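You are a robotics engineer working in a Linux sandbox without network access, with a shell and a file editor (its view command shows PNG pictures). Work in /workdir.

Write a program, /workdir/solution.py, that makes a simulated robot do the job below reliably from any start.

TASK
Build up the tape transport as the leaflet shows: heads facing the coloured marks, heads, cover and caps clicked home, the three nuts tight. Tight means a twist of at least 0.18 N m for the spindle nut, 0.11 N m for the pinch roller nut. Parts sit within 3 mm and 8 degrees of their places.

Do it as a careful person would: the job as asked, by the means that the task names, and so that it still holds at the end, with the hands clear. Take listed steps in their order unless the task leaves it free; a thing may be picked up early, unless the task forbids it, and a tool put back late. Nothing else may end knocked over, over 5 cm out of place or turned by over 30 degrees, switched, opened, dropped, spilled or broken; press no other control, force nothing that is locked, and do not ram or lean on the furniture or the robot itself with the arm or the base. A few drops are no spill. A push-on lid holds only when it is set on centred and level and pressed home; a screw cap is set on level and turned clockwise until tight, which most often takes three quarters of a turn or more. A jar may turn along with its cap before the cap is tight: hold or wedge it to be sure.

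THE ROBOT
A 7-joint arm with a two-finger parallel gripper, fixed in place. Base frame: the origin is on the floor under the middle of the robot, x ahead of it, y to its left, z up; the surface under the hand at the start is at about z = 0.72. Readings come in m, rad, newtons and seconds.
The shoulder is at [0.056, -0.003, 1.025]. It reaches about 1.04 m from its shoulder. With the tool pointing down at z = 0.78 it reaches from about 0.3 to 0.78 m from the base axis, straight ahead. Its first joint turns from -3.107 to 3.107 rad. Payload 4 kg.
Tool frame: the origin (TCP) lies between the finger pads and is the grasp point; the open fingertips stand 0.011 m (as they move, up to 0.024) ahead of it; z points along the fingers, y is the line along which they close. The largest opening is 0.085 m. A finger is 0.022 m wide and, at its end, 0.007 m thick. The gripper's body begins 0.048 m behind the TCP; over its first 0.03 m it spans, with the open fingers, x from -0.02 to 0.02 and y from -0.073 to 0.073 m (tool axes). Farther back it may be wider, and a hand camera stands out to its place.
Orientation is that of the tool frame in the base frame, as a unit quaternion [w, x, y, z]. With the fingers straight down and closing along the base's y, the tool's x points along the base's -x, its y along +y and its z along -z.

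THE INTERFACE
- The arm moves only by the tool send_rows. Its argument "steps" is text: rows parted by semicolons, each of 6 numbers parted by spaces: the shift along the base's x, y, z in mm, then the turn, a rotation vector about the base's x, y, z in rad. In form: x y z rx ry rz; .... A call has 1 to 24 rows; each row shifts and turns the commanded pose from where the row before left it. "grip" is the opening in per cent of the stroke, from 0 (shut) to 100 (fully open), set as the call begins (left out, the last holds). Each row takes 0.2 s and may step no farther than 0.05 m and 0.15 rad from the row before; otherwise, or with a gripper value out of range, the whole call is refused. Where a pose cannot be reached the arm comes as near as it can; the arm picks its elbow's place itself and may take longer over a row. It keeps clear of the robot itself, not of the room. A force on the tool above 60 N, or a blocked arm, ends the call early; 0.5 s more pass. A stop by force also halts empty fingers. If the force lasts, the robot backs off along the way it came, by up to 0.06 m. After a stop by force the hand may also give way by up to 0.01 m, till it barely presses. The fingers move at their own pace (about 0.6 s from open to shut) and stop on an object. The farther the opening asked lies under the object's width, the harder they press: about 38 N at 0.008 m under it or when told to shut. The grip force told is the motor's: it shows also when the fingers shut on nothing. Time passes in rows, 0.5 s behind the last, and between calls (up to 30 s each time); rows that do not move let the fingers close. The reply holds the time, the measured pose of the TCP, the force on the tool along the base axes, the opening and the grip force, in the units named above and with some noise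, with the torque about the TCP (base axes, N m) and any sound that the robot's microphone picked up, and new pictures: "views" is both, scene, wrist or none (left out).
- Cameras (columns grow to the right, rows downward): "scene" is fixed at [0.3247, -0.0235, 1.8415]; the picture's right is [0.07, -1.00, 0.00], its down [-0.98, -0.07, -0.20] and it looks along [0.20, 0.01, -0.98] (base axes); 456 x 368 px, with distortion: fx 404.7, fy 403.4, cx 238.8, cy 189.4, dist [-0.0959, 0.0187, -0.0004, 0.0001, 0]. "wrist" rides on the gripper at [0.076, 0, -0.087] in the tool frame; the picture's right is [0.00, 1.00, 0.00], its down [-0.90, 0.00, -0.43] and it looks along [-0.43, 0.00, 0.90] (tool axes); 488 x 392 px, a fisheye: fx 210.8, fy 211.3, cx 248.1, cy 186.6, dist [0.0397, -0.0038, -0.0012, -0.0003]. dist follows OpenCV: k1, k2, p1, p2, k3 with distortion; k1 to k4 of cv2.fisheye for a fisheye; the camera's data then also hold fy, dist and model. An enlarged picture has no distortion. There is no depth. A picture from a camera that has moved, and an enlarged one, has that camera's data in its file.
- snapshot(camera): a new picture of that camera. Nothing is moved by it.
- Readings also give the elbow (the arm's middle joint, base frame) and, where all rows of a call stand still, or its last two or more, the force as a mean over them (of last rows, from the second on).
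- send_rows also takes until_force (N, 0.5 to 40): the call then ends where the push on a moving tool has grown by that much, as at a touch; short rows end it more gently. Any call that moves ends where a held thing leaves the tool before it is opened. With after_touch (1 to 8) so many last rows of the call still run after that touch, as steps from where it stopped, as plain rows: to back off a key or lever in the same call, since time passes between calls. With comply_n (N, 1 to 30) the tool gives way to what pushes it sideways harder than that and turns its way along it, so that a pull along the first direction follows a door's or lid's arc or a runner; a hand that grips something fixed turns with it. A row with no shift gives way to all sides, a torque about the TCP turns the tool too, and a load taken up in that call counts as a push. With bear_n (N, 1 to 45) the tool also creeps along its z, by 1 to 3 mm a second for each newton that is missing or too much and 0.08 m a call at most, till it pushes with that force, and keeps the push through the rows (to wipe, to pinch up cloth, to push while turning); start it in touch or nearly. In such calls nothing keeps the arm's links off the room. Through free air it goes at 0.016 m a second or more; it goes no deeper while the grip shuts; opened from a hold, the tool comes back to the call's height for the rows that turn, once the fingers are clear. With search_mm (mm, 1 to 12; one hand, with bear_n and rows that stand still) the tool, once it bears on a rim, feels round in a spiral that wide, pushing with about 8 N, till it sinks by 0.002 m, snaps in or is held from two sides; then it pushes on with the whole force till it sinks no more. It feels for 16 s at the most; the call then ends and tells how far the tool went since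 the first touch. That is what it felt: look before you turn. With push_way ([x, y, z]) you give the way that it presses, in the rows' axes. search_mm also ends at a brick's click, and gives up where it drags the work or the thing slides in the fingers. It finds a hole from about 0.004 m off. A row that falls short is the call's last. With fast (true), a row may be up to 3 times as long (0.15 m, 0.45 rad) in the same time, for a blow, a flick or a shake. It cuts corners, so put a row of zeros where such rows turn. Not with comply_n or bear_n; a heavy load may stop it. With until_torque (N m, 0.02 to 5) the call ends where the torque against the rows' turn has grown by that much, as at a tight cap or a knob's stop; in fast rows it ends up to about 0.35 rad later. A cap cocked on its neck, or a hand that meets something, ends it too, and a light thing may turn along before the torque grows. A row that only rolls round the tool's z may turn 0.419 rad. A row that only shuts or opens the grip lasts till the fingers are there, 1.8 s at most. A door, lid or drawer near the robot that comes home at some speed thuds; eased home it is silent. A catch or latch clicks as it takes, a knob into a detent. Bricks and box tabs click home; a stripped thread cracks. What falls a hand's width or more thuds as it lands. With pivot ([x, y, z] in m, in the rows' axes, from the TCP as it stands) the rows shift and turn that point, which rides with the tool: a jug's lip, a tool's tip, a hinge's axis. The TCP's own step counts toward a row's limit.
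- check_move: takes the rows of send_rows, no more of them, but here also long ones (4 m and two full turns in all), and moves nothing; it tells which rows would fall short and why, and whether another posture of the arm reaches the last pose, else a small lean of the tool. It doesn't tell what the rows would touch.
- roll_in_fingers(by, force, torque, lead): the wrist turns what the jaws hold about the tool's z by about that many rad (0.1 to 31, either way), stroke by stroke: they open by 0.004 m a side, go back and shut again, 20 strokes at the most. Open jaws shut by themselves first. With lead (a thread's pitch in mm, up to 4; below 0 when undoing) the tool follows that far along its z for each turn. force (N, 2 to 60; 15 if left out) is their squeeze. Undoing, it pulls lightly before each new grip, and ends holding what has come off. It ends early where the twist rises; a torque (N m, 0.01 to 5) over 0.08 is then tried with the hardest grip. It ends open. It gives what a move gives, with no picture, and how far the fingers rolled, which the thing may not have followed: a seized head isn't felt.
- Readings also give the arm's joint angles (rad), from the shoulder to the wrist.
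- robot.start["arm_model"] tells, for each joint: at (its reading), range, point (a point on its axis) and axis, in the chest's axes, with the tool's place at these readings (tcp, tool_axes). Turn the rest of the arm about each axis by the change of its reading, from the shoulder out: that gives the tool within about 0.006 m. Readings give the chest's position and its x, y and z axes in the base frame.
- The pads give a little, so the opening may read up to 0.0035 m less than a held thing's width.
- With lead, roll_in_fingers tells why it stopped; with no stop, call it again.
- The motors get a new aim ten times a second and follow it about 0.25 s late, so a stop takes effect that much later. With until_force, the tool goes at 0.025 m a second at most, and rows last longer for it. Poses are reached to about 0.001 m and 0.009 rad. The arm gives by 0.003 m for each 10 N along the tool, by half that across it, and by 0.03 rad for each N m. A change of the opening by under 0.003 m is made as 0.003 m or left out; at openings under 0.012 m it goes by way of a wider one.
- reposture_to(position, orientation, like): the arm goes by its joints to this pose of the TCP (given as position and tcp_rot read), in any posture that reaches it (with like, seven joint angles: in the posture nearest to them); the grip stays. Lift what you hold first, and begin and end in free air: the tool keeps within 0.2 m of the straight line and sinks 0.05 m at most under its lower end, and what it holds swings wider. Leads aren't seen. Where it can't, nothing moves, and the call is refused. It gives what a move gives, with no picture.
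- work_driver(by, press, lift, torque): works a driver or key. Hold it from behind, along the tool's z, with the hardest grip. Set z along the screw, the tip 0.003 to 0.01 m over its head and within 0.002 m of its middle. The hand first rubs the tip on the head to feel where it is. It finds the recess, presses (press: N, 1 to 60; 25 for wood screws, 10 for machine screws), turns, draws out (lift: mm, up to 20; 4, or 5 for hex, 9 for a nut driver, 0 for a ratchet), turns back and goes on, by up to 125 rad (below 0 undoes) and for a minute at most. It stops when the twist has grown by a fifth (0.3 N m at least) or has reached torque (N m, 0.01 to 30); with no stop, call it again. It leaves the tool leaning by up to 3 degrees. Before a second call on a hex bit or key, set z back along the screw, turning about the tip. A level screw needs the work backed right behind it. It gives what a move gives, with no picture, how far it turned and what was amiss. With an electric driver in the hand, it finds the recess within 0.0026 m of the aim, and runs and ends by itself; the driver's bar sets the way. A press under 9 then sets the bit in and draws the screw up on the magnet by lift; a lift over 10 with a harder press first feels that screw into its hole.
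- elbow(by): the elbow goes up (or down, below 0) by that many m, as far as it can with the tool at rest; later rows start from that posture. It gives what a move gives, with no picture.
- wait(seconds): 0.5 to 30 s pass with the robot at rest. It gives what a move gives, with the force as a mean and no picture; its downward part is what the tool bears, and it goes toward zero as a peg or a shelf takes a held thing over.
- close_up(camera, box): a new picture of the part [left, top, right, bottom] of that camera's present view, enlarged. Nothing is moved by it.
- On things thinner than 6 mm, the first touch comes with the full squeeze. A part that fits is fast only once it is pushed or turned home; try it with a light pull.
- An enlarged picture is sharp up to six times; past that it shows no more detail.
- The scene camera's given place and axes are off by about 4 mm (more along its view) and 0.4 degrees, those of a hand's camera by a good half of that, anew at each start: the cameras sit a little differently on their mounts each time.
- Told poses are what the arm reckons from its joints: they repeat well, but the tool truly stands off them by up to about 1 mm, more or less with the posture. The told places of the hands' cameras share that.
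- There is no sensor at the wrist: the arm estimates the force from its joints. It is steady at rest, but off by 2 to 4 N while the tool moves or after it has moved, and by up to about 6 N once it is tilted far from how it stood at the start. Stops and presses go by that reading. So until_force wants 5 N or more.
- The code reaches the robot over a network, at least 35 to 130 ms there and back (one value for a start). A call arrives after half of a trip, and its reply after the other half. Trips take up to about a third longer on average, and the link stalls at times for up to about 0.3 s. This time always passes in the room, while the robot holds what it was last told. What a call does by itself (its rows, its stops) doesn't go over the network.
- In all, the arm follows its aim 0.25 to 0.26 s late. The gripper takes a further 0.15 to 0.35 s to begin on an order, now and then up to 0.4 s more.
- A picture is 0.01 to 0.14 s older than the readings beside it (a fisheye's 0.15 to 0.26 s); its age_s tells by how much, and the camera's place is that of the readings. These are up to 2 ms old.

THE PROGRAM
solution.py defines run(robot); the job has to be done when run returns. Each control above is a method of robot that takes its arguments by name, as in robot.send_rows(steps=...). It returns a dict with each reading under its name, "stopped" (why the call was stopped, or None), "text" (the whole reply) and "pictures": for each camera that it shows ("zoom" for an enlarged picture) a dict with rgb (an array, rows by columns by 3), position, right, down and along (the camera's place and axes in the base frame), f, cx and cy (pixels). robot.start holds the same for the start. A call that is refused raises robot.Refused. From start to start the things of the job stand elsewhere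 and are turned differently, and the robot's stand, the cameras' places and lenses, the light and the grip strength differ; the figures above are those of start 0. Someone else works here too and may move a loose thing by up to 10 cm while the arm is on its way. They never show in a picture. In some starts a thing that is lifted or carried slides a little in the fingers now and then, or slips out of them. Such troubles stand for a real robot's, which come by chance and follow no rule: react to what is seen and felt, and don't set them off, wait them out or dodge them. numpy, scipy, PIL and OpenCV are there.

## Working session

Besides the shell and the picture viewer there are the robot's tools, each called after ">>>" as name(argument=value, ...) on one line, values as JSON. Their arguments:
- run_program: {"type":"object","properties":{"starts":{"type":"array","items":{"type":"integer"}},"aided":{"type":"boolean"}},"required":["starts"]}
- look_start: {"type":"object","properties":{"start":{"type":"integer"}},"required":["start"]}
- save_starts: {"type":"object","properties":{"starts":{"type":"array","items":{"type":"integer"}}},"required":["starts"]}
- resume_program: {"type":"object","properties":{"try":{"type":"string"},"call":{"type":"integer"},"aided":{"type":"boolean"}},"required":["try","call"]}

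Start 0 reads:
time: 0.0
position: [0.326, -0.3244, 1.0835]
tcp_rot: [0.0, 0.0, 1.0, 0.0]
contact_force: [0.0, 0.0, 0.0]
wrist_torque: [0.0, 0.0, 0.0]
gripper_width: 0.0852
grasp_force: 0.0
joint angles: [-0.887, 0.258, 0.002, 1.436, 0.0, 1.449, -2.253]
elbow: [0.124, -0.0869, 1.4319]
chest position: [0.0, -0.0001, 1.0249]
chest axes: [[1.0, -0.0004, 0.0], [0.0004, 1.0, 0.0], [0.0, 0.0, 1.0]]
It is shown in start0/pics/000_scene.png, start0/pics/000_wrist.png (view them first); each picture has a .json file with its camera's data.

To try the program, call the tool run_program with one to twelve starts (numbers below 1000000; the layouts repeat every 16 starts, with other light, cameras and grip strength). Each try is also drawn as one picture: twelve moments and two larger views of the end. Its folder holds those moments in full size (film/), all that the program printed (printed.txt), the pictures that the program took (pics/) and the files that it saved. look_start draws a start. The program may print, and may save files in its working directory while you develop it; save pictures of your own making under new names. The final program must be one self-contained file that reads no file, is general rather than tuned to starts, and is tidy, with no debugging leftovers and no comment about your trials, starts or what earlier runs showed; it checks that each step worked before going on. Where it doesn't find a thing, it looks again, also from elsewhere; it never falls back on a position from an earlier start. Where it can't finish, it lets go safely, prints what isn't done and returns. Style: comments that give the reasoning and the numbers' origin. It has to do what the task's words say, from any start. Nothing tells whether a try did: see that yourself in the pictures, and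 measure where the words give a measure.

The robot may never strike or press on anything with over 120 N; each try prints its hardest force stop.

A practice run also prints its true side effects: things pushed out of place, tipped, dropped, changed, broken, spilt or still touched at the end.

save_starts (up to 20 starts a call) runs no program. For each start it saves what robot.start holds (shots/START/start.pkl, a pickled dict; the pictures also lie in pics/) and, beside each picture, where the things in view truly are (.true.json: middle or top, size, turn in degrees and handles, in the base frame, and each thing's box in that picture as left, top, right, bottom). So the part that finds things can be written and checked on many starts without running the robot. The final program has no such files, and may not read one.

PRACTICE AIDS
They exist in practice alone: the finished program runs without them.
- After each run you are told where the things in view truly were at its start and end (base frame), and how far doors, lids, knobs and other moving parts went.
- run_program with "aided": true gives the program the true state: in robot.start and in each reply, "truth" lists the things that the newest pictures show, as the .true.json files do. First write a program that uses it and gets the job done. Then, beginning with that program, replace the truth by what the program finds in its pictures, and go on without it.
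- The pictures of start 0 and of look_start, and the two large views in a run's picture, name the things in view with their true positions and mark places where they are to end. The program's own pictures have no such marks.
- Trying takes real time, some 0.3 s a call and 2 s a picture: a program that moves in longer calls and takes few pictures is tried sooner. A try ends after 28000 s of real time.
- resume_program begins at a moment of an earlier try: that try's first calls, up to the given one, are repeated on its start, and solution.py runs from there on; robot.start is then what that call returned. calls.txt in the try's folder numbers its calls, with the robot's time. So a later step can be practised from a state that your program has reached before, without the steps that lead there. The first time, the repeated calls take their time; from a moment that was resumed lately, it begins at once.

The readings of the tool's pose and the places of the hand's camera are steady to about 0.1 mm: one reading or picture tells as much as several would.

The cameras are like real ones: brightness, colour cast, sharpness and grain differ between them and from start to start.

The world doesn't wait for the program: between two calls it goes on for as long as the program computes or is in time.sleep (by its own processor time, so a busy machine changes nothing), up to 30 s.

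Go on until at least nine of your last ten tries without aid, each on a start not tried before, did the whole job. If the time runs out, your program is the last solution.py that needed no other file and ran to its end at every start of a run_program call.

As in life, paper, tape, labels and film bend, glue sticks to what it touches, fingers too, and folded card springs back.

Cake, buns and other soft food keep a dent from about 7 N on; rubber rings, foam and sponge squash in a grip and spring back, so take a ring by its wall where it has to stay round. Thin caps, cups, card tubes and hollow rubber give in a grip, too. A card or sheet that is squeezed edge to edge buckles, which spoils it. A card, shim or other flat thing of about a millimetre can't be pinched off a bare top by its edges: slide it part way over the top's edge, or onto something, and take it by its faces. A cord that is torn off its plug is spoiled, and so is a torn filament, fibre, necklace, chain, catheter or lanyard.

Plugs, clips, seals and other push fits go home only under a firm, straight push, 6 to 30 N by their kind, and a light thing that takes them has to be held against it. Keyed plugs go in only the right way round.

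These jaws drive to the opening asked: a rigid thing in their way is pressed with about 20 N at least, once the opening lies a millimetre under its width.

```bash
cd /workdir; ls -laR . | head -50; cat start0/pics/*.json; nproc; free -g; python3 -c "import numpy, scipy, cv2, PIL; print(numpy.__version__, scipy.__version__, cv2.__version__, PIL.__version__)"; python3 --version
```

```text
.:
total 16
drwxr-xr-x  4 agent agent 4096 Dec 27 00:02 .
drwxr-xr-x 22 root  root  4096 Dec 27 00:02 ..
drwxr-xr-x  2 agent agent 4096 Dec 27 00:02 pics
drwxr-xr-x  3 agent agent 4096 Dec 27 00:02 start0

./pics:
total 8
drwxr-xr-x 2 agent agent 4096 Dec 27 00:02 .
drwxr-xr-x 4 agent agent 4096 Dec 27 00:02 ..

./start0:
total 12
drwxr-xr-x 3 agent agent 4096 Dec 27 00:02 .
drwxr-xr-x 4 agent agent 4096 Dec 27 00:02 ..
drwxr-xr-x 2 agent agent 4096 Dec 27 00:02 pics

./start0/pics:
total 556
drwxr-xr-x 2 agent agent   4096 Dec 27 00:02 .
drwxr-xr-x 3 agent agent   4096 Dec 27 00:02 ..
-rw-r--r-- 1 agent agent    277 Jan  1  1970 000_scene.json
-rw-r--r-- 1 agent agent 256644 Jan  1  1970 000_scene.png
-rw-r--r-- 1 agent agent    274 Jan  1  1970 000_wrist.json
-rw-r--r-- 1 agent agent 290891 Jan  1  1970 000_wrist.png
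{"position": [0.3247, -0.0235, 1.8415], "right": [0.0734, -0.9973, 0.0], "down": [-0.9775, -0.072, -0.1985], "along": [0.1979, 0.0146, -0.9801], "f": 404.7, "cx": 238.8, "cy": 189.4, "fy": 403.4, "dist": [-0.0959, 0.0187, -0.0004, 0.0001, 0], "model": "radial", "age_s": 0.031}{"position": [0.2503, -0.3247, 1.1708], "right": [0.0003, 1.0, 0.0007], "down": [0.9026, -0.0005, 0.4306], "along": [0.4306, 0.0006, -0.9026], "f": 210.8, "cx": 248.1, "cy": 186.6, "fy": 211.3, "dist": [0.0397, -0.0038, -0.0012, -0.0003], "model": "fisheye", "age_s": 0.213}2
               total        used        free      shared  buff/cache   available
Mem:               3           0           3           0           0           3
Swap:              0           0           0
2.3.5 1.16.1 4.12.0 12.3.0
Python 3.13.15
```

View /workdir/start0/pics/000_scene.png

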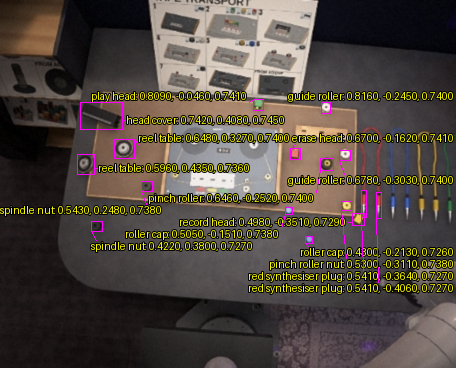

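View /workdir/start0/pics/000_wrist.png

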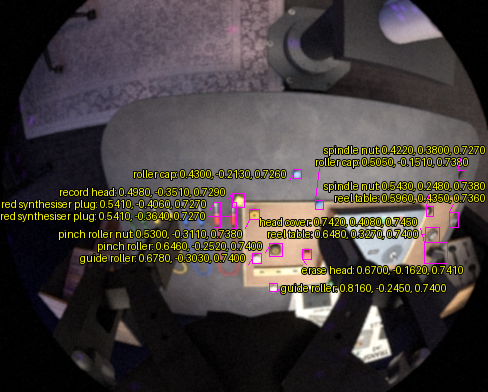

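>>> save_starts(starts=[0,1,2,3,4,5,6,7,8,9,10,11,12,13,14,15])

```text
shots/0: start.pkl, pics/000_scene.true.json, pics/000_wrist.true.json
shots/1: start.pkl, pics/000_scene.true.json, pics/000_wrist.true.json
shots/2: start.pkl, pics/000_scene.true.json, pics/000_wrist.true.json
shots/3: start.pkl, pics/000_scene.true.json, pics/000_wrist.true.json
shots/4: start.pkl, pics/000_scene.true.json, pics/000_wrist.true.json
shots/5: start.pkl, pics/000_scene.true.json, pics/000_wrist.true.json
shots/6: start.pkl, pics/000_scene.true.json, pics/000_wrist.true.json
shots/7: start.pkl, pics/000_scene.true.json, pics/000_wrist.true.json
shots/8: start.pkl, pics/000_scene.true.json, pics/000_wrist.true.json
shots/9: start.pkl, pics/000_scene.true.json, pics/000_wrist.true.json
shots/10: start.pkl, pics/000_scene.true.json, pics/000_wrist.true.json
shots/11: start.pkl, pics/000_scene.true.json, pics/000_wrist.true.json
shots/12: start.pkl, pics/000_scene.true.json, pics/000_wrist.true.json
shots/13: start.pkl, pics/000_scene.true.json, pics/000_wrist.true.json
shots/14: start.pkl, pics/000_scene.true.json, pics/000_wrist.true.json
shots/15: start.pkl, pics/000_scene.true.json, pics/000_wrist.true.json
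```

>>> look_start(start=1)

```text
time: 0.0
position: [0.3638, -0.2812, 1.0783]
tcp_rot: [-0.001, 0.002, 1.0, 0.001]
contact_force: [0.0, 0.0, 0.0]
wrist_torque: [0.0, 0.0, 0.0]
gripper_width: 0.0852
grasp_force: 0.0
joint angles: [-0.689, 0.246, 0.08, 1.468, -0.019, 1.429, -2.375]
elbow: [0.136, -0.0699, 1.433]
chest position: [-0.0, 0.0, 1.0247]
chest axes: [[1.0, -0.0004, 0.0], [0.0004, 1.0, 0.0], [0.0, 0.0, 1.0]]
pictures: runs/002_start1/pics/000_scene.png, runs/002_start1/pics/000_wrist.png
```

```bash
cd /workdir; ls -R shots/0 runs; cat shots/0/pics/000_scene.true.json | python3 -m json.tool --compact | head -c 9000; echo; python3 -c "
import pickle
d=pickle.load(open('shots/0/start.pkl','rb'))
for k,v in d.items():
    if k=='pictures':
        for c,p in v.items():
            print(c,{a:(b if a!='rgb' else b.shape) for a,b in p.items()})
    else: print(k,v)
"
```

```text
runs:
002_start1

runs/002_start1:
pics

runs/002_start1/pics:
000_scene.json
000_scene.png
000_wrist.json
000_wrist.png

shots/0:
pics
start.pkl

shots/0/pics:
000_scene.json
000_scene.png
000_scene.true.json
000_wrist.json
000_wrist.png
000_wrist.true.json
{"time_s":0.0,"things":[{"name":"reel table","centre":[0.648,0.327,0.74],"size":[0.054,0.054,0.016],"yaw":32.0,"tilt":0,"foot_top_z":[0.732,0.748],"box":[114,139,134,158]},{"name":"guide roller","centre":[0.678,-0.303,0.74],"size":[0.025,0.025,0.016],"yaw":-179.0,"tilt":0,"foot_top_z":[0.732,0.748],"box":[339,150,350,160]},{"name":"reel table","centre":[0.596,0.435,0.736],"size":[0.054,0.054,0.016],"yaw":-166.0,"tilt":18,"foot_top_z":[0.718,0.753],"box":[77,154,94,174]},{"name":"guide roller","centre":[0.816,-0.245,0.74],"size":[0.025,0.025,0.016],"yaw":-68.0,"tilt":0,"foot_top_z":[0.732,0.748],"box":[321,102,330,113]},{"name":"pinch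 roller","centre":[0.646,-0.252,0.74],"size":[0.034,0.034,0.016],"yaw":-8.0,"tilt":0,"foot_top_z":[0.732,0.748],"box":[320,158,333,170]},{"name":"erase head","centre":[0.67,-0.162,0.741],"size":[0.018,0.023,0.029],"yaw":-79.0,"tilt":90,"foot_top_z":[0.732,0.75],"box":[290,148,300,159]},{"name":"record head","centre":[0.498,-0.351,0.729],"size":[0.018,0.023,0.029],"yaw":-98.0,"tilt":90,"foot_top_z":[0.72,0.738],"box":[352,213,364,225]},{"name":"play head","centre":[0.809,-0.046,0.741],"size":[0.018,0.023,0.029],"yaw":-101.0,"tilt":90,"foot_top_z":[0.732,0.75],"box":[253,99,263,110]},{"name":"head cover","centre":[0.742,0.408,0.745],"size":[0.116,0.038,0.029],"yaw":-109.0,"tilt":14,"foot_top_z":[0.72,0.77],"box":[80,102,122,129]},{"name":"spindle nut","centre":[0.543,0.248,0.738],"size":[0.028,0.028,0.013],"yaw":127.0,"tilt":0,"foot_top_z":[0.732,0.745],"box":[141,181,152,191]},{"name":"roller cap","centre":[0.505,-0.151,0.738],"size":[0.018,0.018,0.012],"yaw":51.0,"tilt":0,"foot_top_z":[0.732,0.744],"box":[285,207,292,214]},{"name":"spindle nut","centre":[0.422,0.38,0.727],"size":[0.028,0.028,0.013],"yaw":-29.0,"tilt":0,"foot_top_z":[0.72,0.733],"box":[91,221,102,231]},{"name":"roller cap","centre":[0.43,-0.213,0.726],"size":[0.018,0.018,0.012],"yaw":91.0,"tilt":0,"foot_top_z":[0.72,0.732],"box":[305,236,312,243]},{"name":"pinch roller nut","centre":[0.53,-0.311,0.738],"size":[0.023,0.023,0.013],"yaw":88.0,"tilt":0,"foot_top_z":[0.732,0.745],"box":[341,201,351,210]},{"name":"red synthesiser plug","centre":[0.541,-0.364,0.727],"size":[0.014,0.014,0.076],"yaw":-90.0,"tilt":90,"foot_top_z":[0.72,0.734],"box":[361,190,366,217]},{"name":"red synthesiser plug","centre":[0.541,-0.406,0.727],"size":[0.014,0.014,0.076],"yaw":-90.0,"tilt":90,"foot_top_z":[0.72,0.734],"box":[376,192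,381,218]}]}

stopped None
text time: 0.0
position: [0.326, -0.3244, 1.0835]
tcp_rot: [0.0, 0.0, 1.0, 0.0]
contact_force: [0.0, 0.0, 0.0]
wrist_torque: [0.0, 0.0, 0.0]
gripper_width: 0.0852
grasp_force: 0.0
joint angles: [-0.887, 0.258, 0.002, 1.436, 0.0, 1.449, -2.253]
elbow: [0.124, -0.0869, 1.4319]
chest position: [0.0, -0.0001, 1.0249]
chest axes: [[1.0, -0.0004, 0.0], [0.0004, 1.0, 0.0], [0.0, 0.0, 1.0]]
time 0.0
position [0.326, -0.3244, 1.0835]
tcp_rot [0.0, 0.0, 1.0, 0.0]
contact_force [0.0, 0.0, 0.0]
wrist_torque [0.0, 0.0, 0.0]
gripper_width 0.0852
grasp_force 0.0
joint angles [-0.887, 0.258, 0.002, 1.436, 0.0, 1.449, -2.253]
elbow [0.124, -0.0869, 1.4319]
chest position [0.0, -0.0001, 1.0249]
chest axes [[1.0, -0.0004, 0.0], [0.0004, 1.0, 0.0], [0.0, 0.0, 1.0]]
scene {'position': array([ 0.3247, -0.0235,  1.8415]), 'right': array([ 0.0734, -0.9973,  0.    ]), 'down': array([-0.9775, -0.072 , -0.1985]), 'along': array([ 0.1979,  0.0146, -0.9801]), 'f': 404.7, 'cx': 238.8, 'cy': 189.4, 'fy': 403.4, 'dist': array([-0.0959,  0.0187, -0.0004,  0.0001,  0.    ]), 'model': 'radial', 'age_s': 0.031, 'rgb': (368, 456, 3)}
wrist {'position': array([ 0.2503, -0.3247,  1.1708]), 'right': array([3.e-04, 1.e+00, 7.e-04]), 'down': array([ 9.026e-01, -5.000e-04,  4.306e-01]), 'along': array([ 4.306e-01,  6.000e-04, -9.026e-01]), 'f': 210.8, 'cx': 248.1, 'cy': 186.6, 'fy': 211.3, 'dist': array([ 0.0397, -0.0038, -0.0012, -0.0003]), 'model': 'fisheye', 'age_s': 0.213, 'rgb': (392, 488, 3)}
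arm_model {'at': [-0.88593, 0.25796, 0.00105, 1.43571, -0.00052, 1.44775, -2.25409], 'range': [[-3.05433, 3.05433], [-2.19911, 2.19911], [-3.05433, 3.05433], [0.03491, 2.53073], [-3.05433, 3.05433], [-2.04204, 2.04204], [-3.05433, 3.05433]], 'point': [[0.06, 0.0, -0.1284], [0.0558, -0.0034, 0.0], [0.0849, -0.049, 0.2034], [0.1238, -0.0866, 0.4068], [0.2594, -0.2429, 0.3813], [0.3259, -0.3243, 0.3683], [0.3261, -0.3241, 0.2008]], 'axis': [[0.0, 0.0, 1.0], [0.7745, 0.6325, 0.0], [-0.1614, 0.1976, -0.9669], [0.7752, 0.6318, -0.0003], [-0.627, 0.7693, 0.1227], [0.7752, 0.6317, 0.0002], [-0.0002, -0.0001, 1.0]], 'slides': [False, False, False, False, False, False, False], 'tcp': [0.3261, -0.3241, 0.0588], 'tool_axes': [[-1.0, -0.0005, -0.0002], [-0.0005, 1.0, 0.0001], [0.0002, 0.0001, -1.0]]}
```

```bash
cd /workdir; mkdir -p v; python3 -c "
import pickle,cv2,numpy as np
d=pickle.load(open('shots/0/start.pkl','rb'))
im=d['pictures']['scene']['rgb']
cv2.imwrite('v/s0.png',cv2.resize(im[:,:,::-1],None,fx=3,fy=3,interpolation=cv2.INTER_CUBIC))
"
```

```text
(no output)
```

View /workdir/v/s0.png

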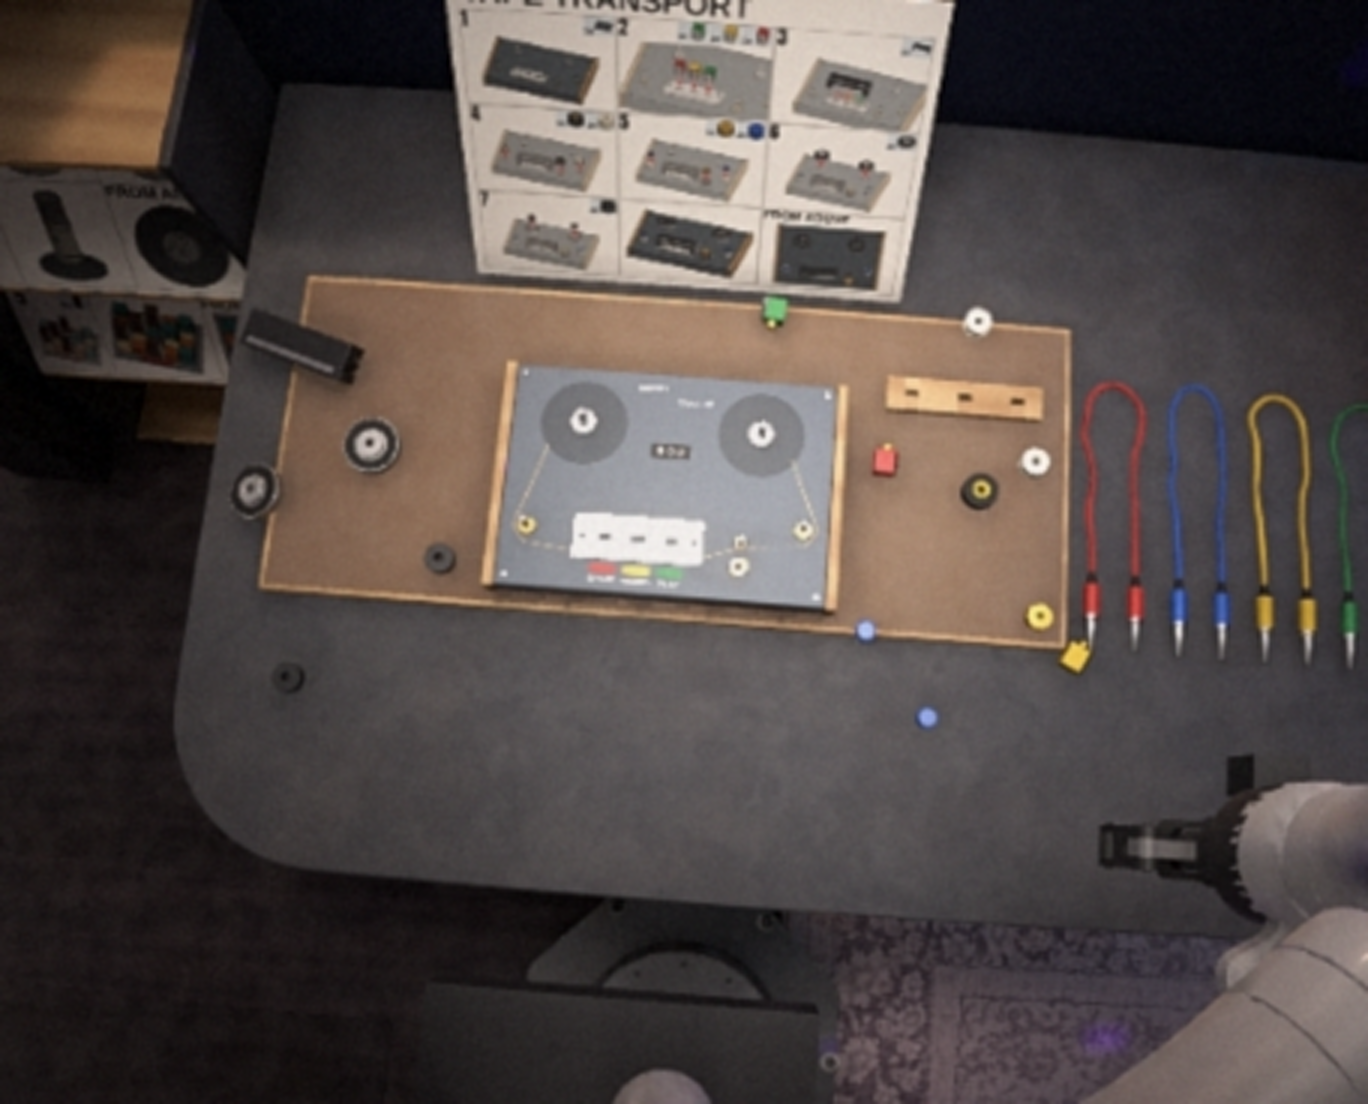

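```bash
cd /workdir; python3 -c "
import pickle,cv2,numpy as np
for g in range(4):
    ims=[]
    for s in range(4*g,4*g+4):
        d=pickle.load(open(f'shots/{s}/start.pkl','rb'))
        im=d['pictures']['scene']['rgb'][:,:,::-1].copy()
        print(s,im.shape,d['pictures']['scene']['position'],d['pictures']['scene']['f'],d['pictures']['wrist']['rgb'].shape,d['position'])
        im=cv2.resize(im,(912,736),interpolation=cv2.INTER_CUBIC)[:600]
        cv2.putText(im,str(s),(10,30),0,1,(0,255,255),2)
        ims.append(im)
    cv2.imwrite(f'v/g{g}.png',np.vstack([np.hstack(ims[:2]),np.hstack(ims[2:])]))
"
cat > solution.py <<'E'
def run(robot):
    print(dir(robot))
    for box in [(145,0,320,105),(150,0,235,55),(200,0,285,55),(240,0,325,55),(150,30,235,100),(200,30,285,100),(240,30,325,105),(155,115,290,210),(180,160,260,205),(280,100,360,175),(70,90,160,195)]:
        r=robot.close_up(camera='scene',box=list(box))
        print(r['text'], {k:(v if k!='rgb' else v.shape) for k,v in r['pictures']['zoom'].items()})
E
```

```text
0 (368, 456, 3) [ 0.3247 -0.0235  1.8415] 404.7 (392, 488, 3) [0.326, -0.3244, 1.0835]
1 (368, 456, 3) [ 0.3089 -0.8745  1.5525] 396.5 (392, 488, 3) [0.3638, -0.2812, 1.0783]
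2 (368, 456, 3) [ 0.0371 -0.4215  1.463 ] 369.8 (392, 488, 3) [0.4592, 0.2906, 1.0451]
3 (368, 456, 3) [ 0.2922 -0.4775  1.7036] 387.9 (392, 488, 3) [0.4948, 0.1672, 1.0009]
4 (368, 456, 3) [ 0.015  -0.7631  1.6078] 471.0 (392, 488, 3) [0.3733, 0.2678, 1.0242]
5 (368, 456, 3) [ 0.0627 -0.5445  1.95  ] 471.0 (392, 488, 3) [0.3047, 0.3444, 1.0729]
6 (368, 456, 3) [ 0.285  -0.7334  1.385 ] 383.8 (392, 488, 3) [0.4589, -0.0372, 1.0907]
7 (368, 456, 3) [-0.0698  0.591   1.3898] 440.3 (392, 488, 3) [0.4868, -0.2427, 1.0136]
8 (368, 456, 3) [-0.0099  0.6799  1.4378] 428.8 (392, 488, 3) [0.5333, 0.034, 1.0343]
9 (368, 456, 3) [ 0.359  -0.5654  1.4999] 426.5 (392, 488, 3) [0.2929, 0.3549, 1.0897]
10 (368, 456, 3) [0.0294 0.7876 1.539 ] 426.0 (392, 488, 3) [0.5309, -0.1001, 0.9873]
11 (368, 456, 3) [ 0.0289 -0.5354  1.477 ] 406.2 (392, 488, 3) [0.4541, 0.2989, 1.0305]
12 (368, 456, 3) [ 0.1807 -0.0449  2.1561] 471.0 (392, 488, 3) [0.4531, 0.0795, 1.0297]
13 (368, 456, 3) [0.2884 0.9381 1.3412] 400.8 (392, 488, 3) [0.4475, 0.1653, 1.0642]
14 (368, 456, 3) [ 0.0774 -0.3379  1.4568] 390.1 (392, 488, 3) [0.3279, 0.3224, 1.0485]
15 (368, 456, 3) [ 0.1947 -0.5883  1.3812] 440.3 (392, 488, 3) [0.4557, -0.0596, 1.0949]
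```

>>> run_program(starts=[0], aided=true)

```text
start 0: the program ran to its end; ended at 1 s after 11 calls; force stops 0; side effects: none; picture: runs/003_start0/film.png
truly, at the start (base frame, m): reel table middle [0.648, 0.327, 0.74], turned 32.0 degrees; guide roller middle [0.678, -0.303, 0.74], turned -179.0 degrees; reel table middle [0.596, 0.435, 0.736], turned -166.0 degrees; guide roller middle [0.816, -0.245, 0.74], turned -68.0 degrees; pinch roller middle [0.646, -0.252, 0.74], turned -8.0 degrees; erase head middle [0.67, -0.162, 0.741], turned -79.0 degrees; record head middle [0.498, -0.351, 0.729], turned -98.0 degrees; play head middle [0.809, -0.046, 0.741], turned -101.0 degrees; head cover middle [0.742, 0.408, 0.745], turned -109.0 degrees; spindle nut middle [0.543, 0.248, 0.738], turned 127.0 degrees; roller cap middle [0.505, -0.151, 0.738], turned 51.0 degrees; spindle nut middle [0.422, 0.38, 0.727], turned -29.0 degrees; roller cap middle [0.43, -0.213, 0.726], turned 91.0 degrees; pinch roller nut middle [0.53, -0.311, 0.738], turned 88.0 degrees; red synthesiser plug middle [0.541, -0.364, 0.727], turned -90.0 degrees; red synthesiser plug middle [0.541, -0.406, 0.727], turned -90.0 degrees
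truly, at the end (base frame, m): reel table middle [0.648, 0.327, 0.74], turned 32.0 degrees; guide roller middle [0.678, -0.303, 0.74], turned -179.0 degrees; reel table middle [0.596, 0.435, 0.736], turned -166.0 degrees; guide roller middle [0.816, -0.245, 0.74], turned -68.0 degrees; pinch roller middle [0.646, -0.252, 0.74], turned -8.0 degrees; erase head middle [0.67, -0.162, 0.741], turned -79.0 degrees; record head middle [0.498, -0.351, 0.729], turned -98.0 degrees; play head middle [0.809, -0.046, 0.741], turned -101.0 degrees; head cover middle [0.742, 0.408, 0.745], turned -109.0 degrees; spindle nut middle [0.543, 0.248, 0.738], turned 127.0 degrees; roller cap middle [0.505, -0.151, 0.738], turned 51.0 degrees; spindle nut middle [0.422, 0.38, 0.727], turned -29.0 degrees; roller cap middle [0.43, -0.213, 0.726], turned 91.0 degrees; pinch roller nut middle [0.53, -0.311, 0.738], turned 88.0 degrees; red synthesiser plug middle [0.541, -0.364, 0.727], turned -90.0 degrees; red synthesiser plug middle [0.541, -0.406, 0.727], turned -90.0 degrees
, 'cy': 1052.7, 'age_s': 0.067, 'rgb': (373, 456, 3)}
5.23 times; it has an f, cx and cy of its own {'position': array([ 0.3247, -0.0235,  1.8415]), 'right': array([ 0.0734, -0.9973,  0.    ]), 'down': array([-0.9775, -0.072 , -0.1985]), 'along': array([ 0.1979,  0.0146, -0.9801]), 'f': 2118.4, 'cx': -6.6, 'cy': 1052.6, 'age_s': 0.061, 'rgb': (373, 456, 3)}
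5.10 times; it has an f, cx and cy of its own {'position': array([ 0.3247, -0.0235,  1.8415]), 'right': array([ 0.0734, -0.9973,  0.    ]), 'down': array([-0.9775, -0.072 , -0.1985]), 'along': array([ 0.1979,  0.0146, -0.9801]), 'f': 2065.2, 'cx': 468.7, 'cy': 831.9, 'age_s': 0.054, 'rgb': (373, 456, 3)}
5.15 times; it has an f, cx and cy of its own {'position': array([ 0.3247, -0.0235,  1.8415]), 'right': array([ 0.0734, -0.9973,  0.    ]), 'down': array([-0.9775, -0.072 , -0.1985]), 'along': array([ 0.1979,  0.0146, -0.9801]), 'f': 2083.0, 'cx': 208.5, 'cy': 835.9, 'age_s': 0.047, 'rgb': (373, 456, 3)}
4.78 times; it has an f, cx and cy of its own {'position': array([ 0.3247, -0.0235,  1.8415]), 'right': array([ 0.0734, -0.9973,  0.    ]), 'down': array([-0.9775, -0.072 , -0.1985]), 'along': array([ 0.1979,  0.0146, -0.9801]), 'f': 1933.5, 'cx': 15.2, 'cy': 778.4, 'age_s': 0.05, 'rgb': (373, 456, 3)}
3.36 times; it has an f, cx and cy of its own {'position': array([ 0.3247, -0.0235,  1.8415]), 'right': array([ 0.0734, -0.9973,  0.    ]), 'down': array([-0.9775, -0.072 , -0.1985]), 'along': array([ 0.1979,  0.0146, -0.9801]), 'f': 1358.3, 'cx': 283.4, 'cy': 277.4, 'age_s': 0.054, 'rgb': (373, 456, 3)}
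5.69 times; it has an f, cx and cy of its own {'position': array([ 0.3247, -0.0235,  1.8415]), 'right': array([ 0.0734, -0.9973,  0.    ]), 'down': array([-0.9775, -0.072 , -0.1985]), 'along': array([ 0.1979,  0.0146, -0.9801]), 'f': 2301.4, 'cx': 335.2, 'cy': 225.6, 'age_s': 0.037, 'rgb': (373, 456, 3)}
4.88 times; it has an f, cx and cy of its own {'position': array([ 0.3247, -0.0235,  1.8415]), 'right': array([ 0.0734, -0.9973,  0.    ]), 'down': array([-0.9775, -0.072 , -0.1985]), 'along': array([ 0.1979,  0.0146, -0.9801]), 'f': 1974.0, 'cx': -172.1, 'cy': 443.0, 'age_s': 0.03, 'rgb': (373, 456, 3)}
3.46 times; it has an f, cx and cy of its own {'position': array([ 0.3247, -0.0235,  1.8415]), 'right': array([ 0.0734, -0.9973,  0.    ]), 'down': array([-0.9775, -0.072 , -0.1985]), 'along': array([ 0.1979,  0.0146, -0.9801]), 'f': 1399.6, 'cx': 663.2, 'cy': 352.4, 'age_s': 0.034, 'rgb': (373, 456, 3)}
```

View /workdir/v/g0.png

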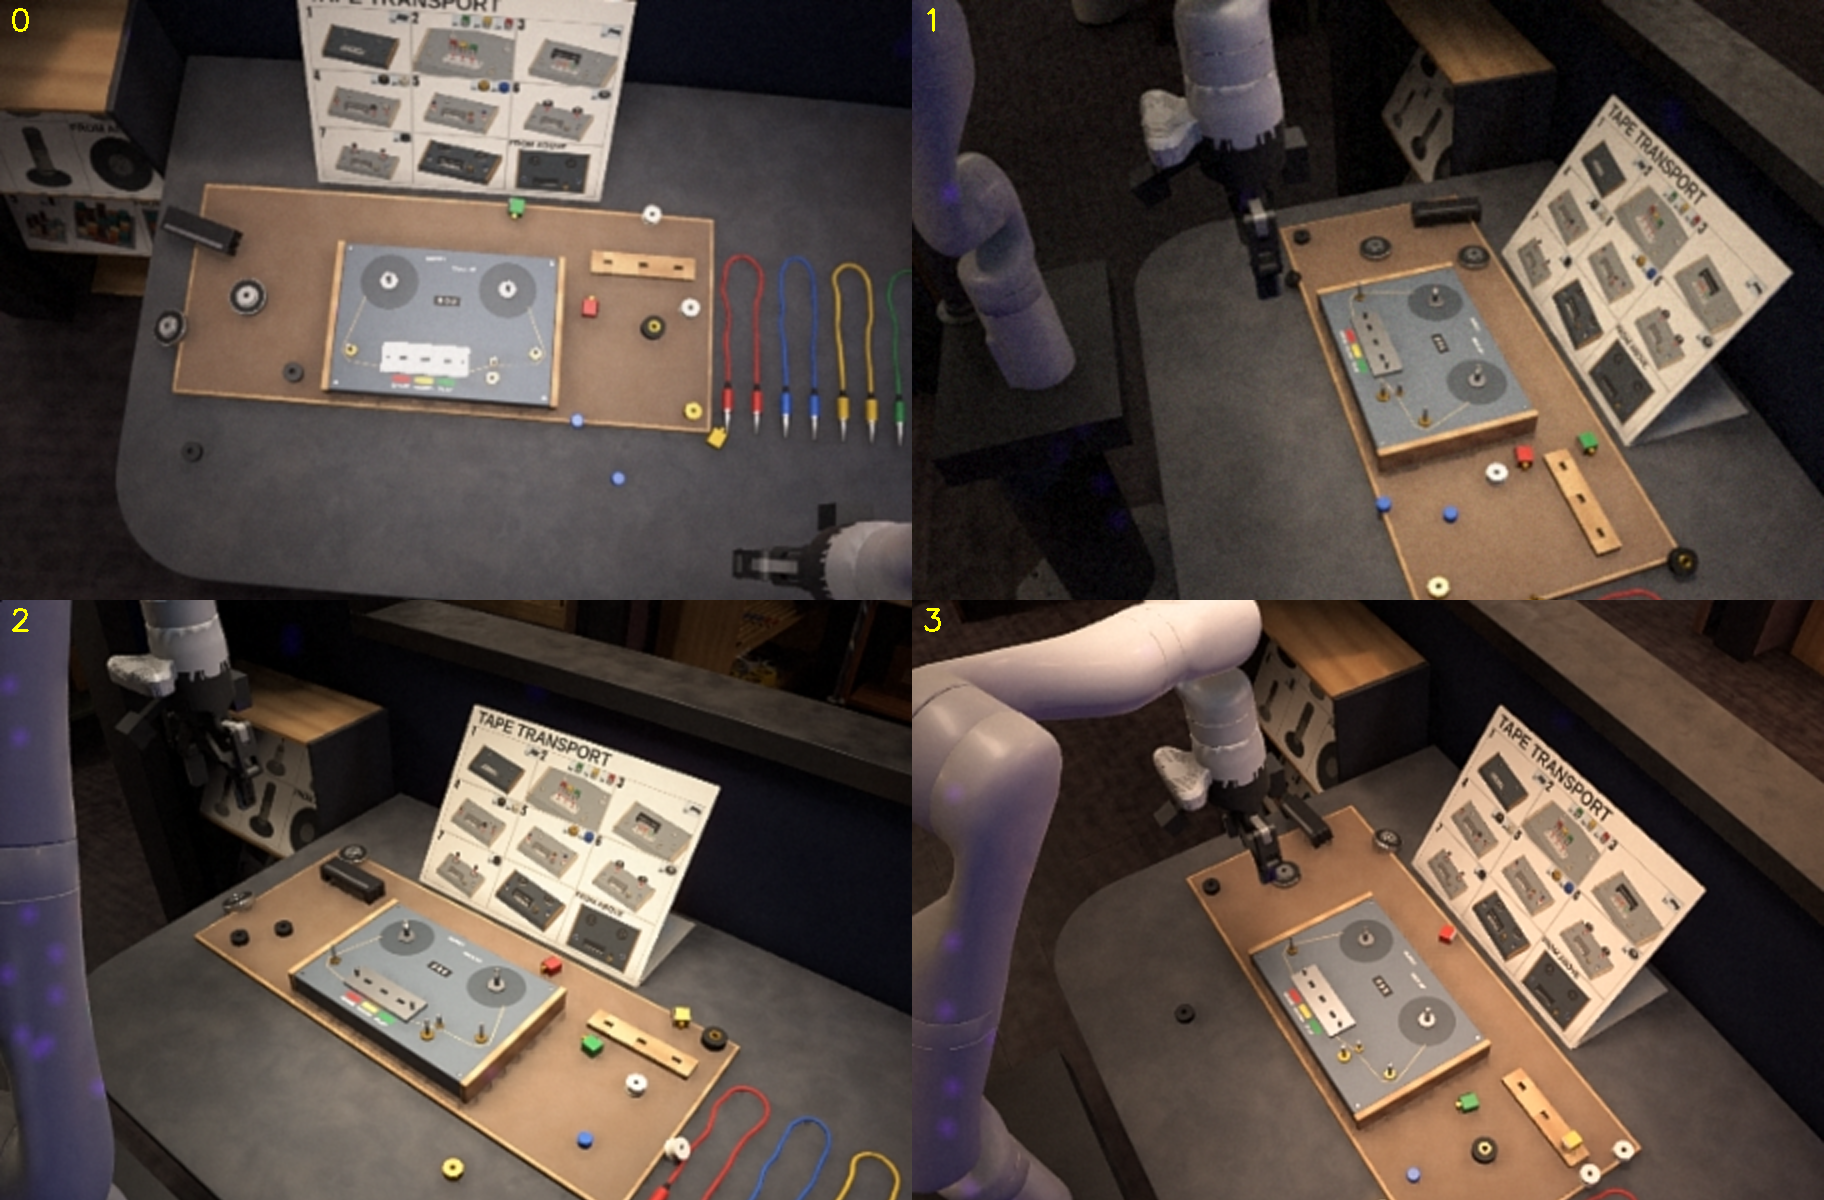

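View /workdir/v/g1.png

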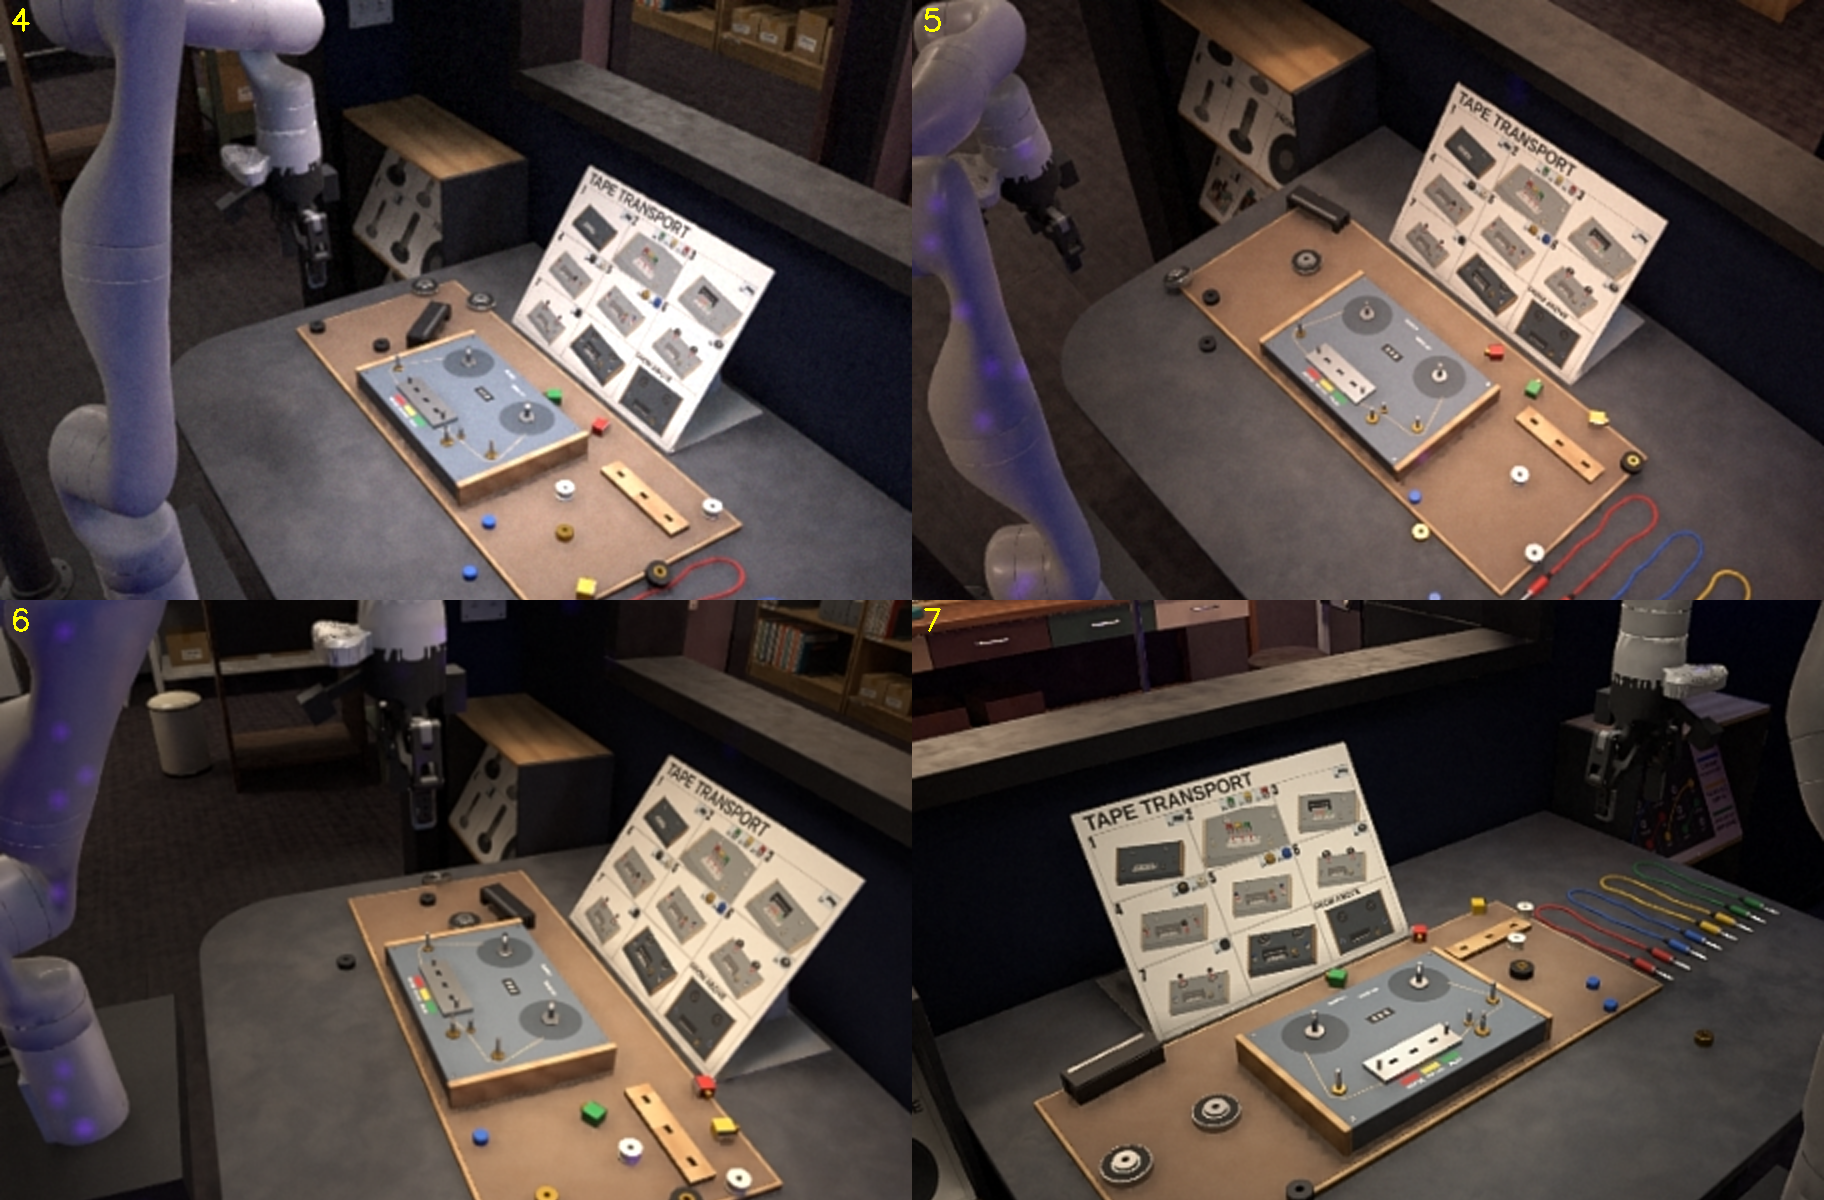

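```bash
cd /workdir; ls runs/003_start0 runs/003_start0/pics; head -c 600 runs/003_start0/printed.txt; python3 -c "
import cv2,numpy as np,glob
fs=sorted(glob.glob('runs/003_start0/pics/*zoom*.png'))
ims=[cv2.imread(f) for f in fs]
print([i.shape for i in ims])
cv2.imwrite('v/a.png',np.vstack([np.hstack(ims[1:4]),np.hstack(ims[4:7])]))
cv2.imwrite('v/b.png',np.vstack([np.hstack(ims[7:9]),np.hstack(ims[9:11])]))
"
```

```text
runs/003_start0:
calls.txt
film
film.png
pics
printed.txt
solution.py

runs/003_start0/pics:
000_scene.json
000_scene.png
000_wrist.json
000_wrist.png
001_zoom.json
001_zoom.png
002_zoom.json
002_zoom.png
003_zoom.json
003_zoom.png
004_zoom.json
004_zoom.png
005_zoom.json
005_zoom.png
006_zoom.json
006_zoom.png
007_zoom.json
007_zoom.png
008_zoom.json
008_zoom.png
009_zoom.json
009_zoom.png
010_zoom.json
010_zoom.png
011_zoom.json
011_zoom.png
['Refused', '__class__', '__delattr__', '__dict__', '__dir__', '__doc__', '__eq__', '__firstlineno__', '__format__', '__ge__', '__getattr__', '__getattribute__', '__getstate__', '__gt__', '__hash__', '__init__', '__init_subclass__', '__le__', '__lt__', '__module__', '__ne__', '__new__', '__reduce__', '__reduce_ex__', '__repr__', '__setattr__', '__sizeof__', '__static_attributes__', '__str__', '__subclasshook__', '__weakref__', '_answer', '_n', 'start']
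2.54 times; it has an f, cx and cy of its own {'position': array([ 0.3247, -0.0235,  1.8415]), 'right': array([ 0.0734, -0.9973,  0.    ]), 'do[(373, 456, 3), (373, 456, 3), (373, 456, 3), (373, 456, 3), (373, 456, 3), (373, 456, 3), (373, 456, 3), (373, 456, 3), (373, 456, 3), (373, 456, 3), (373, 456, 3)]
```

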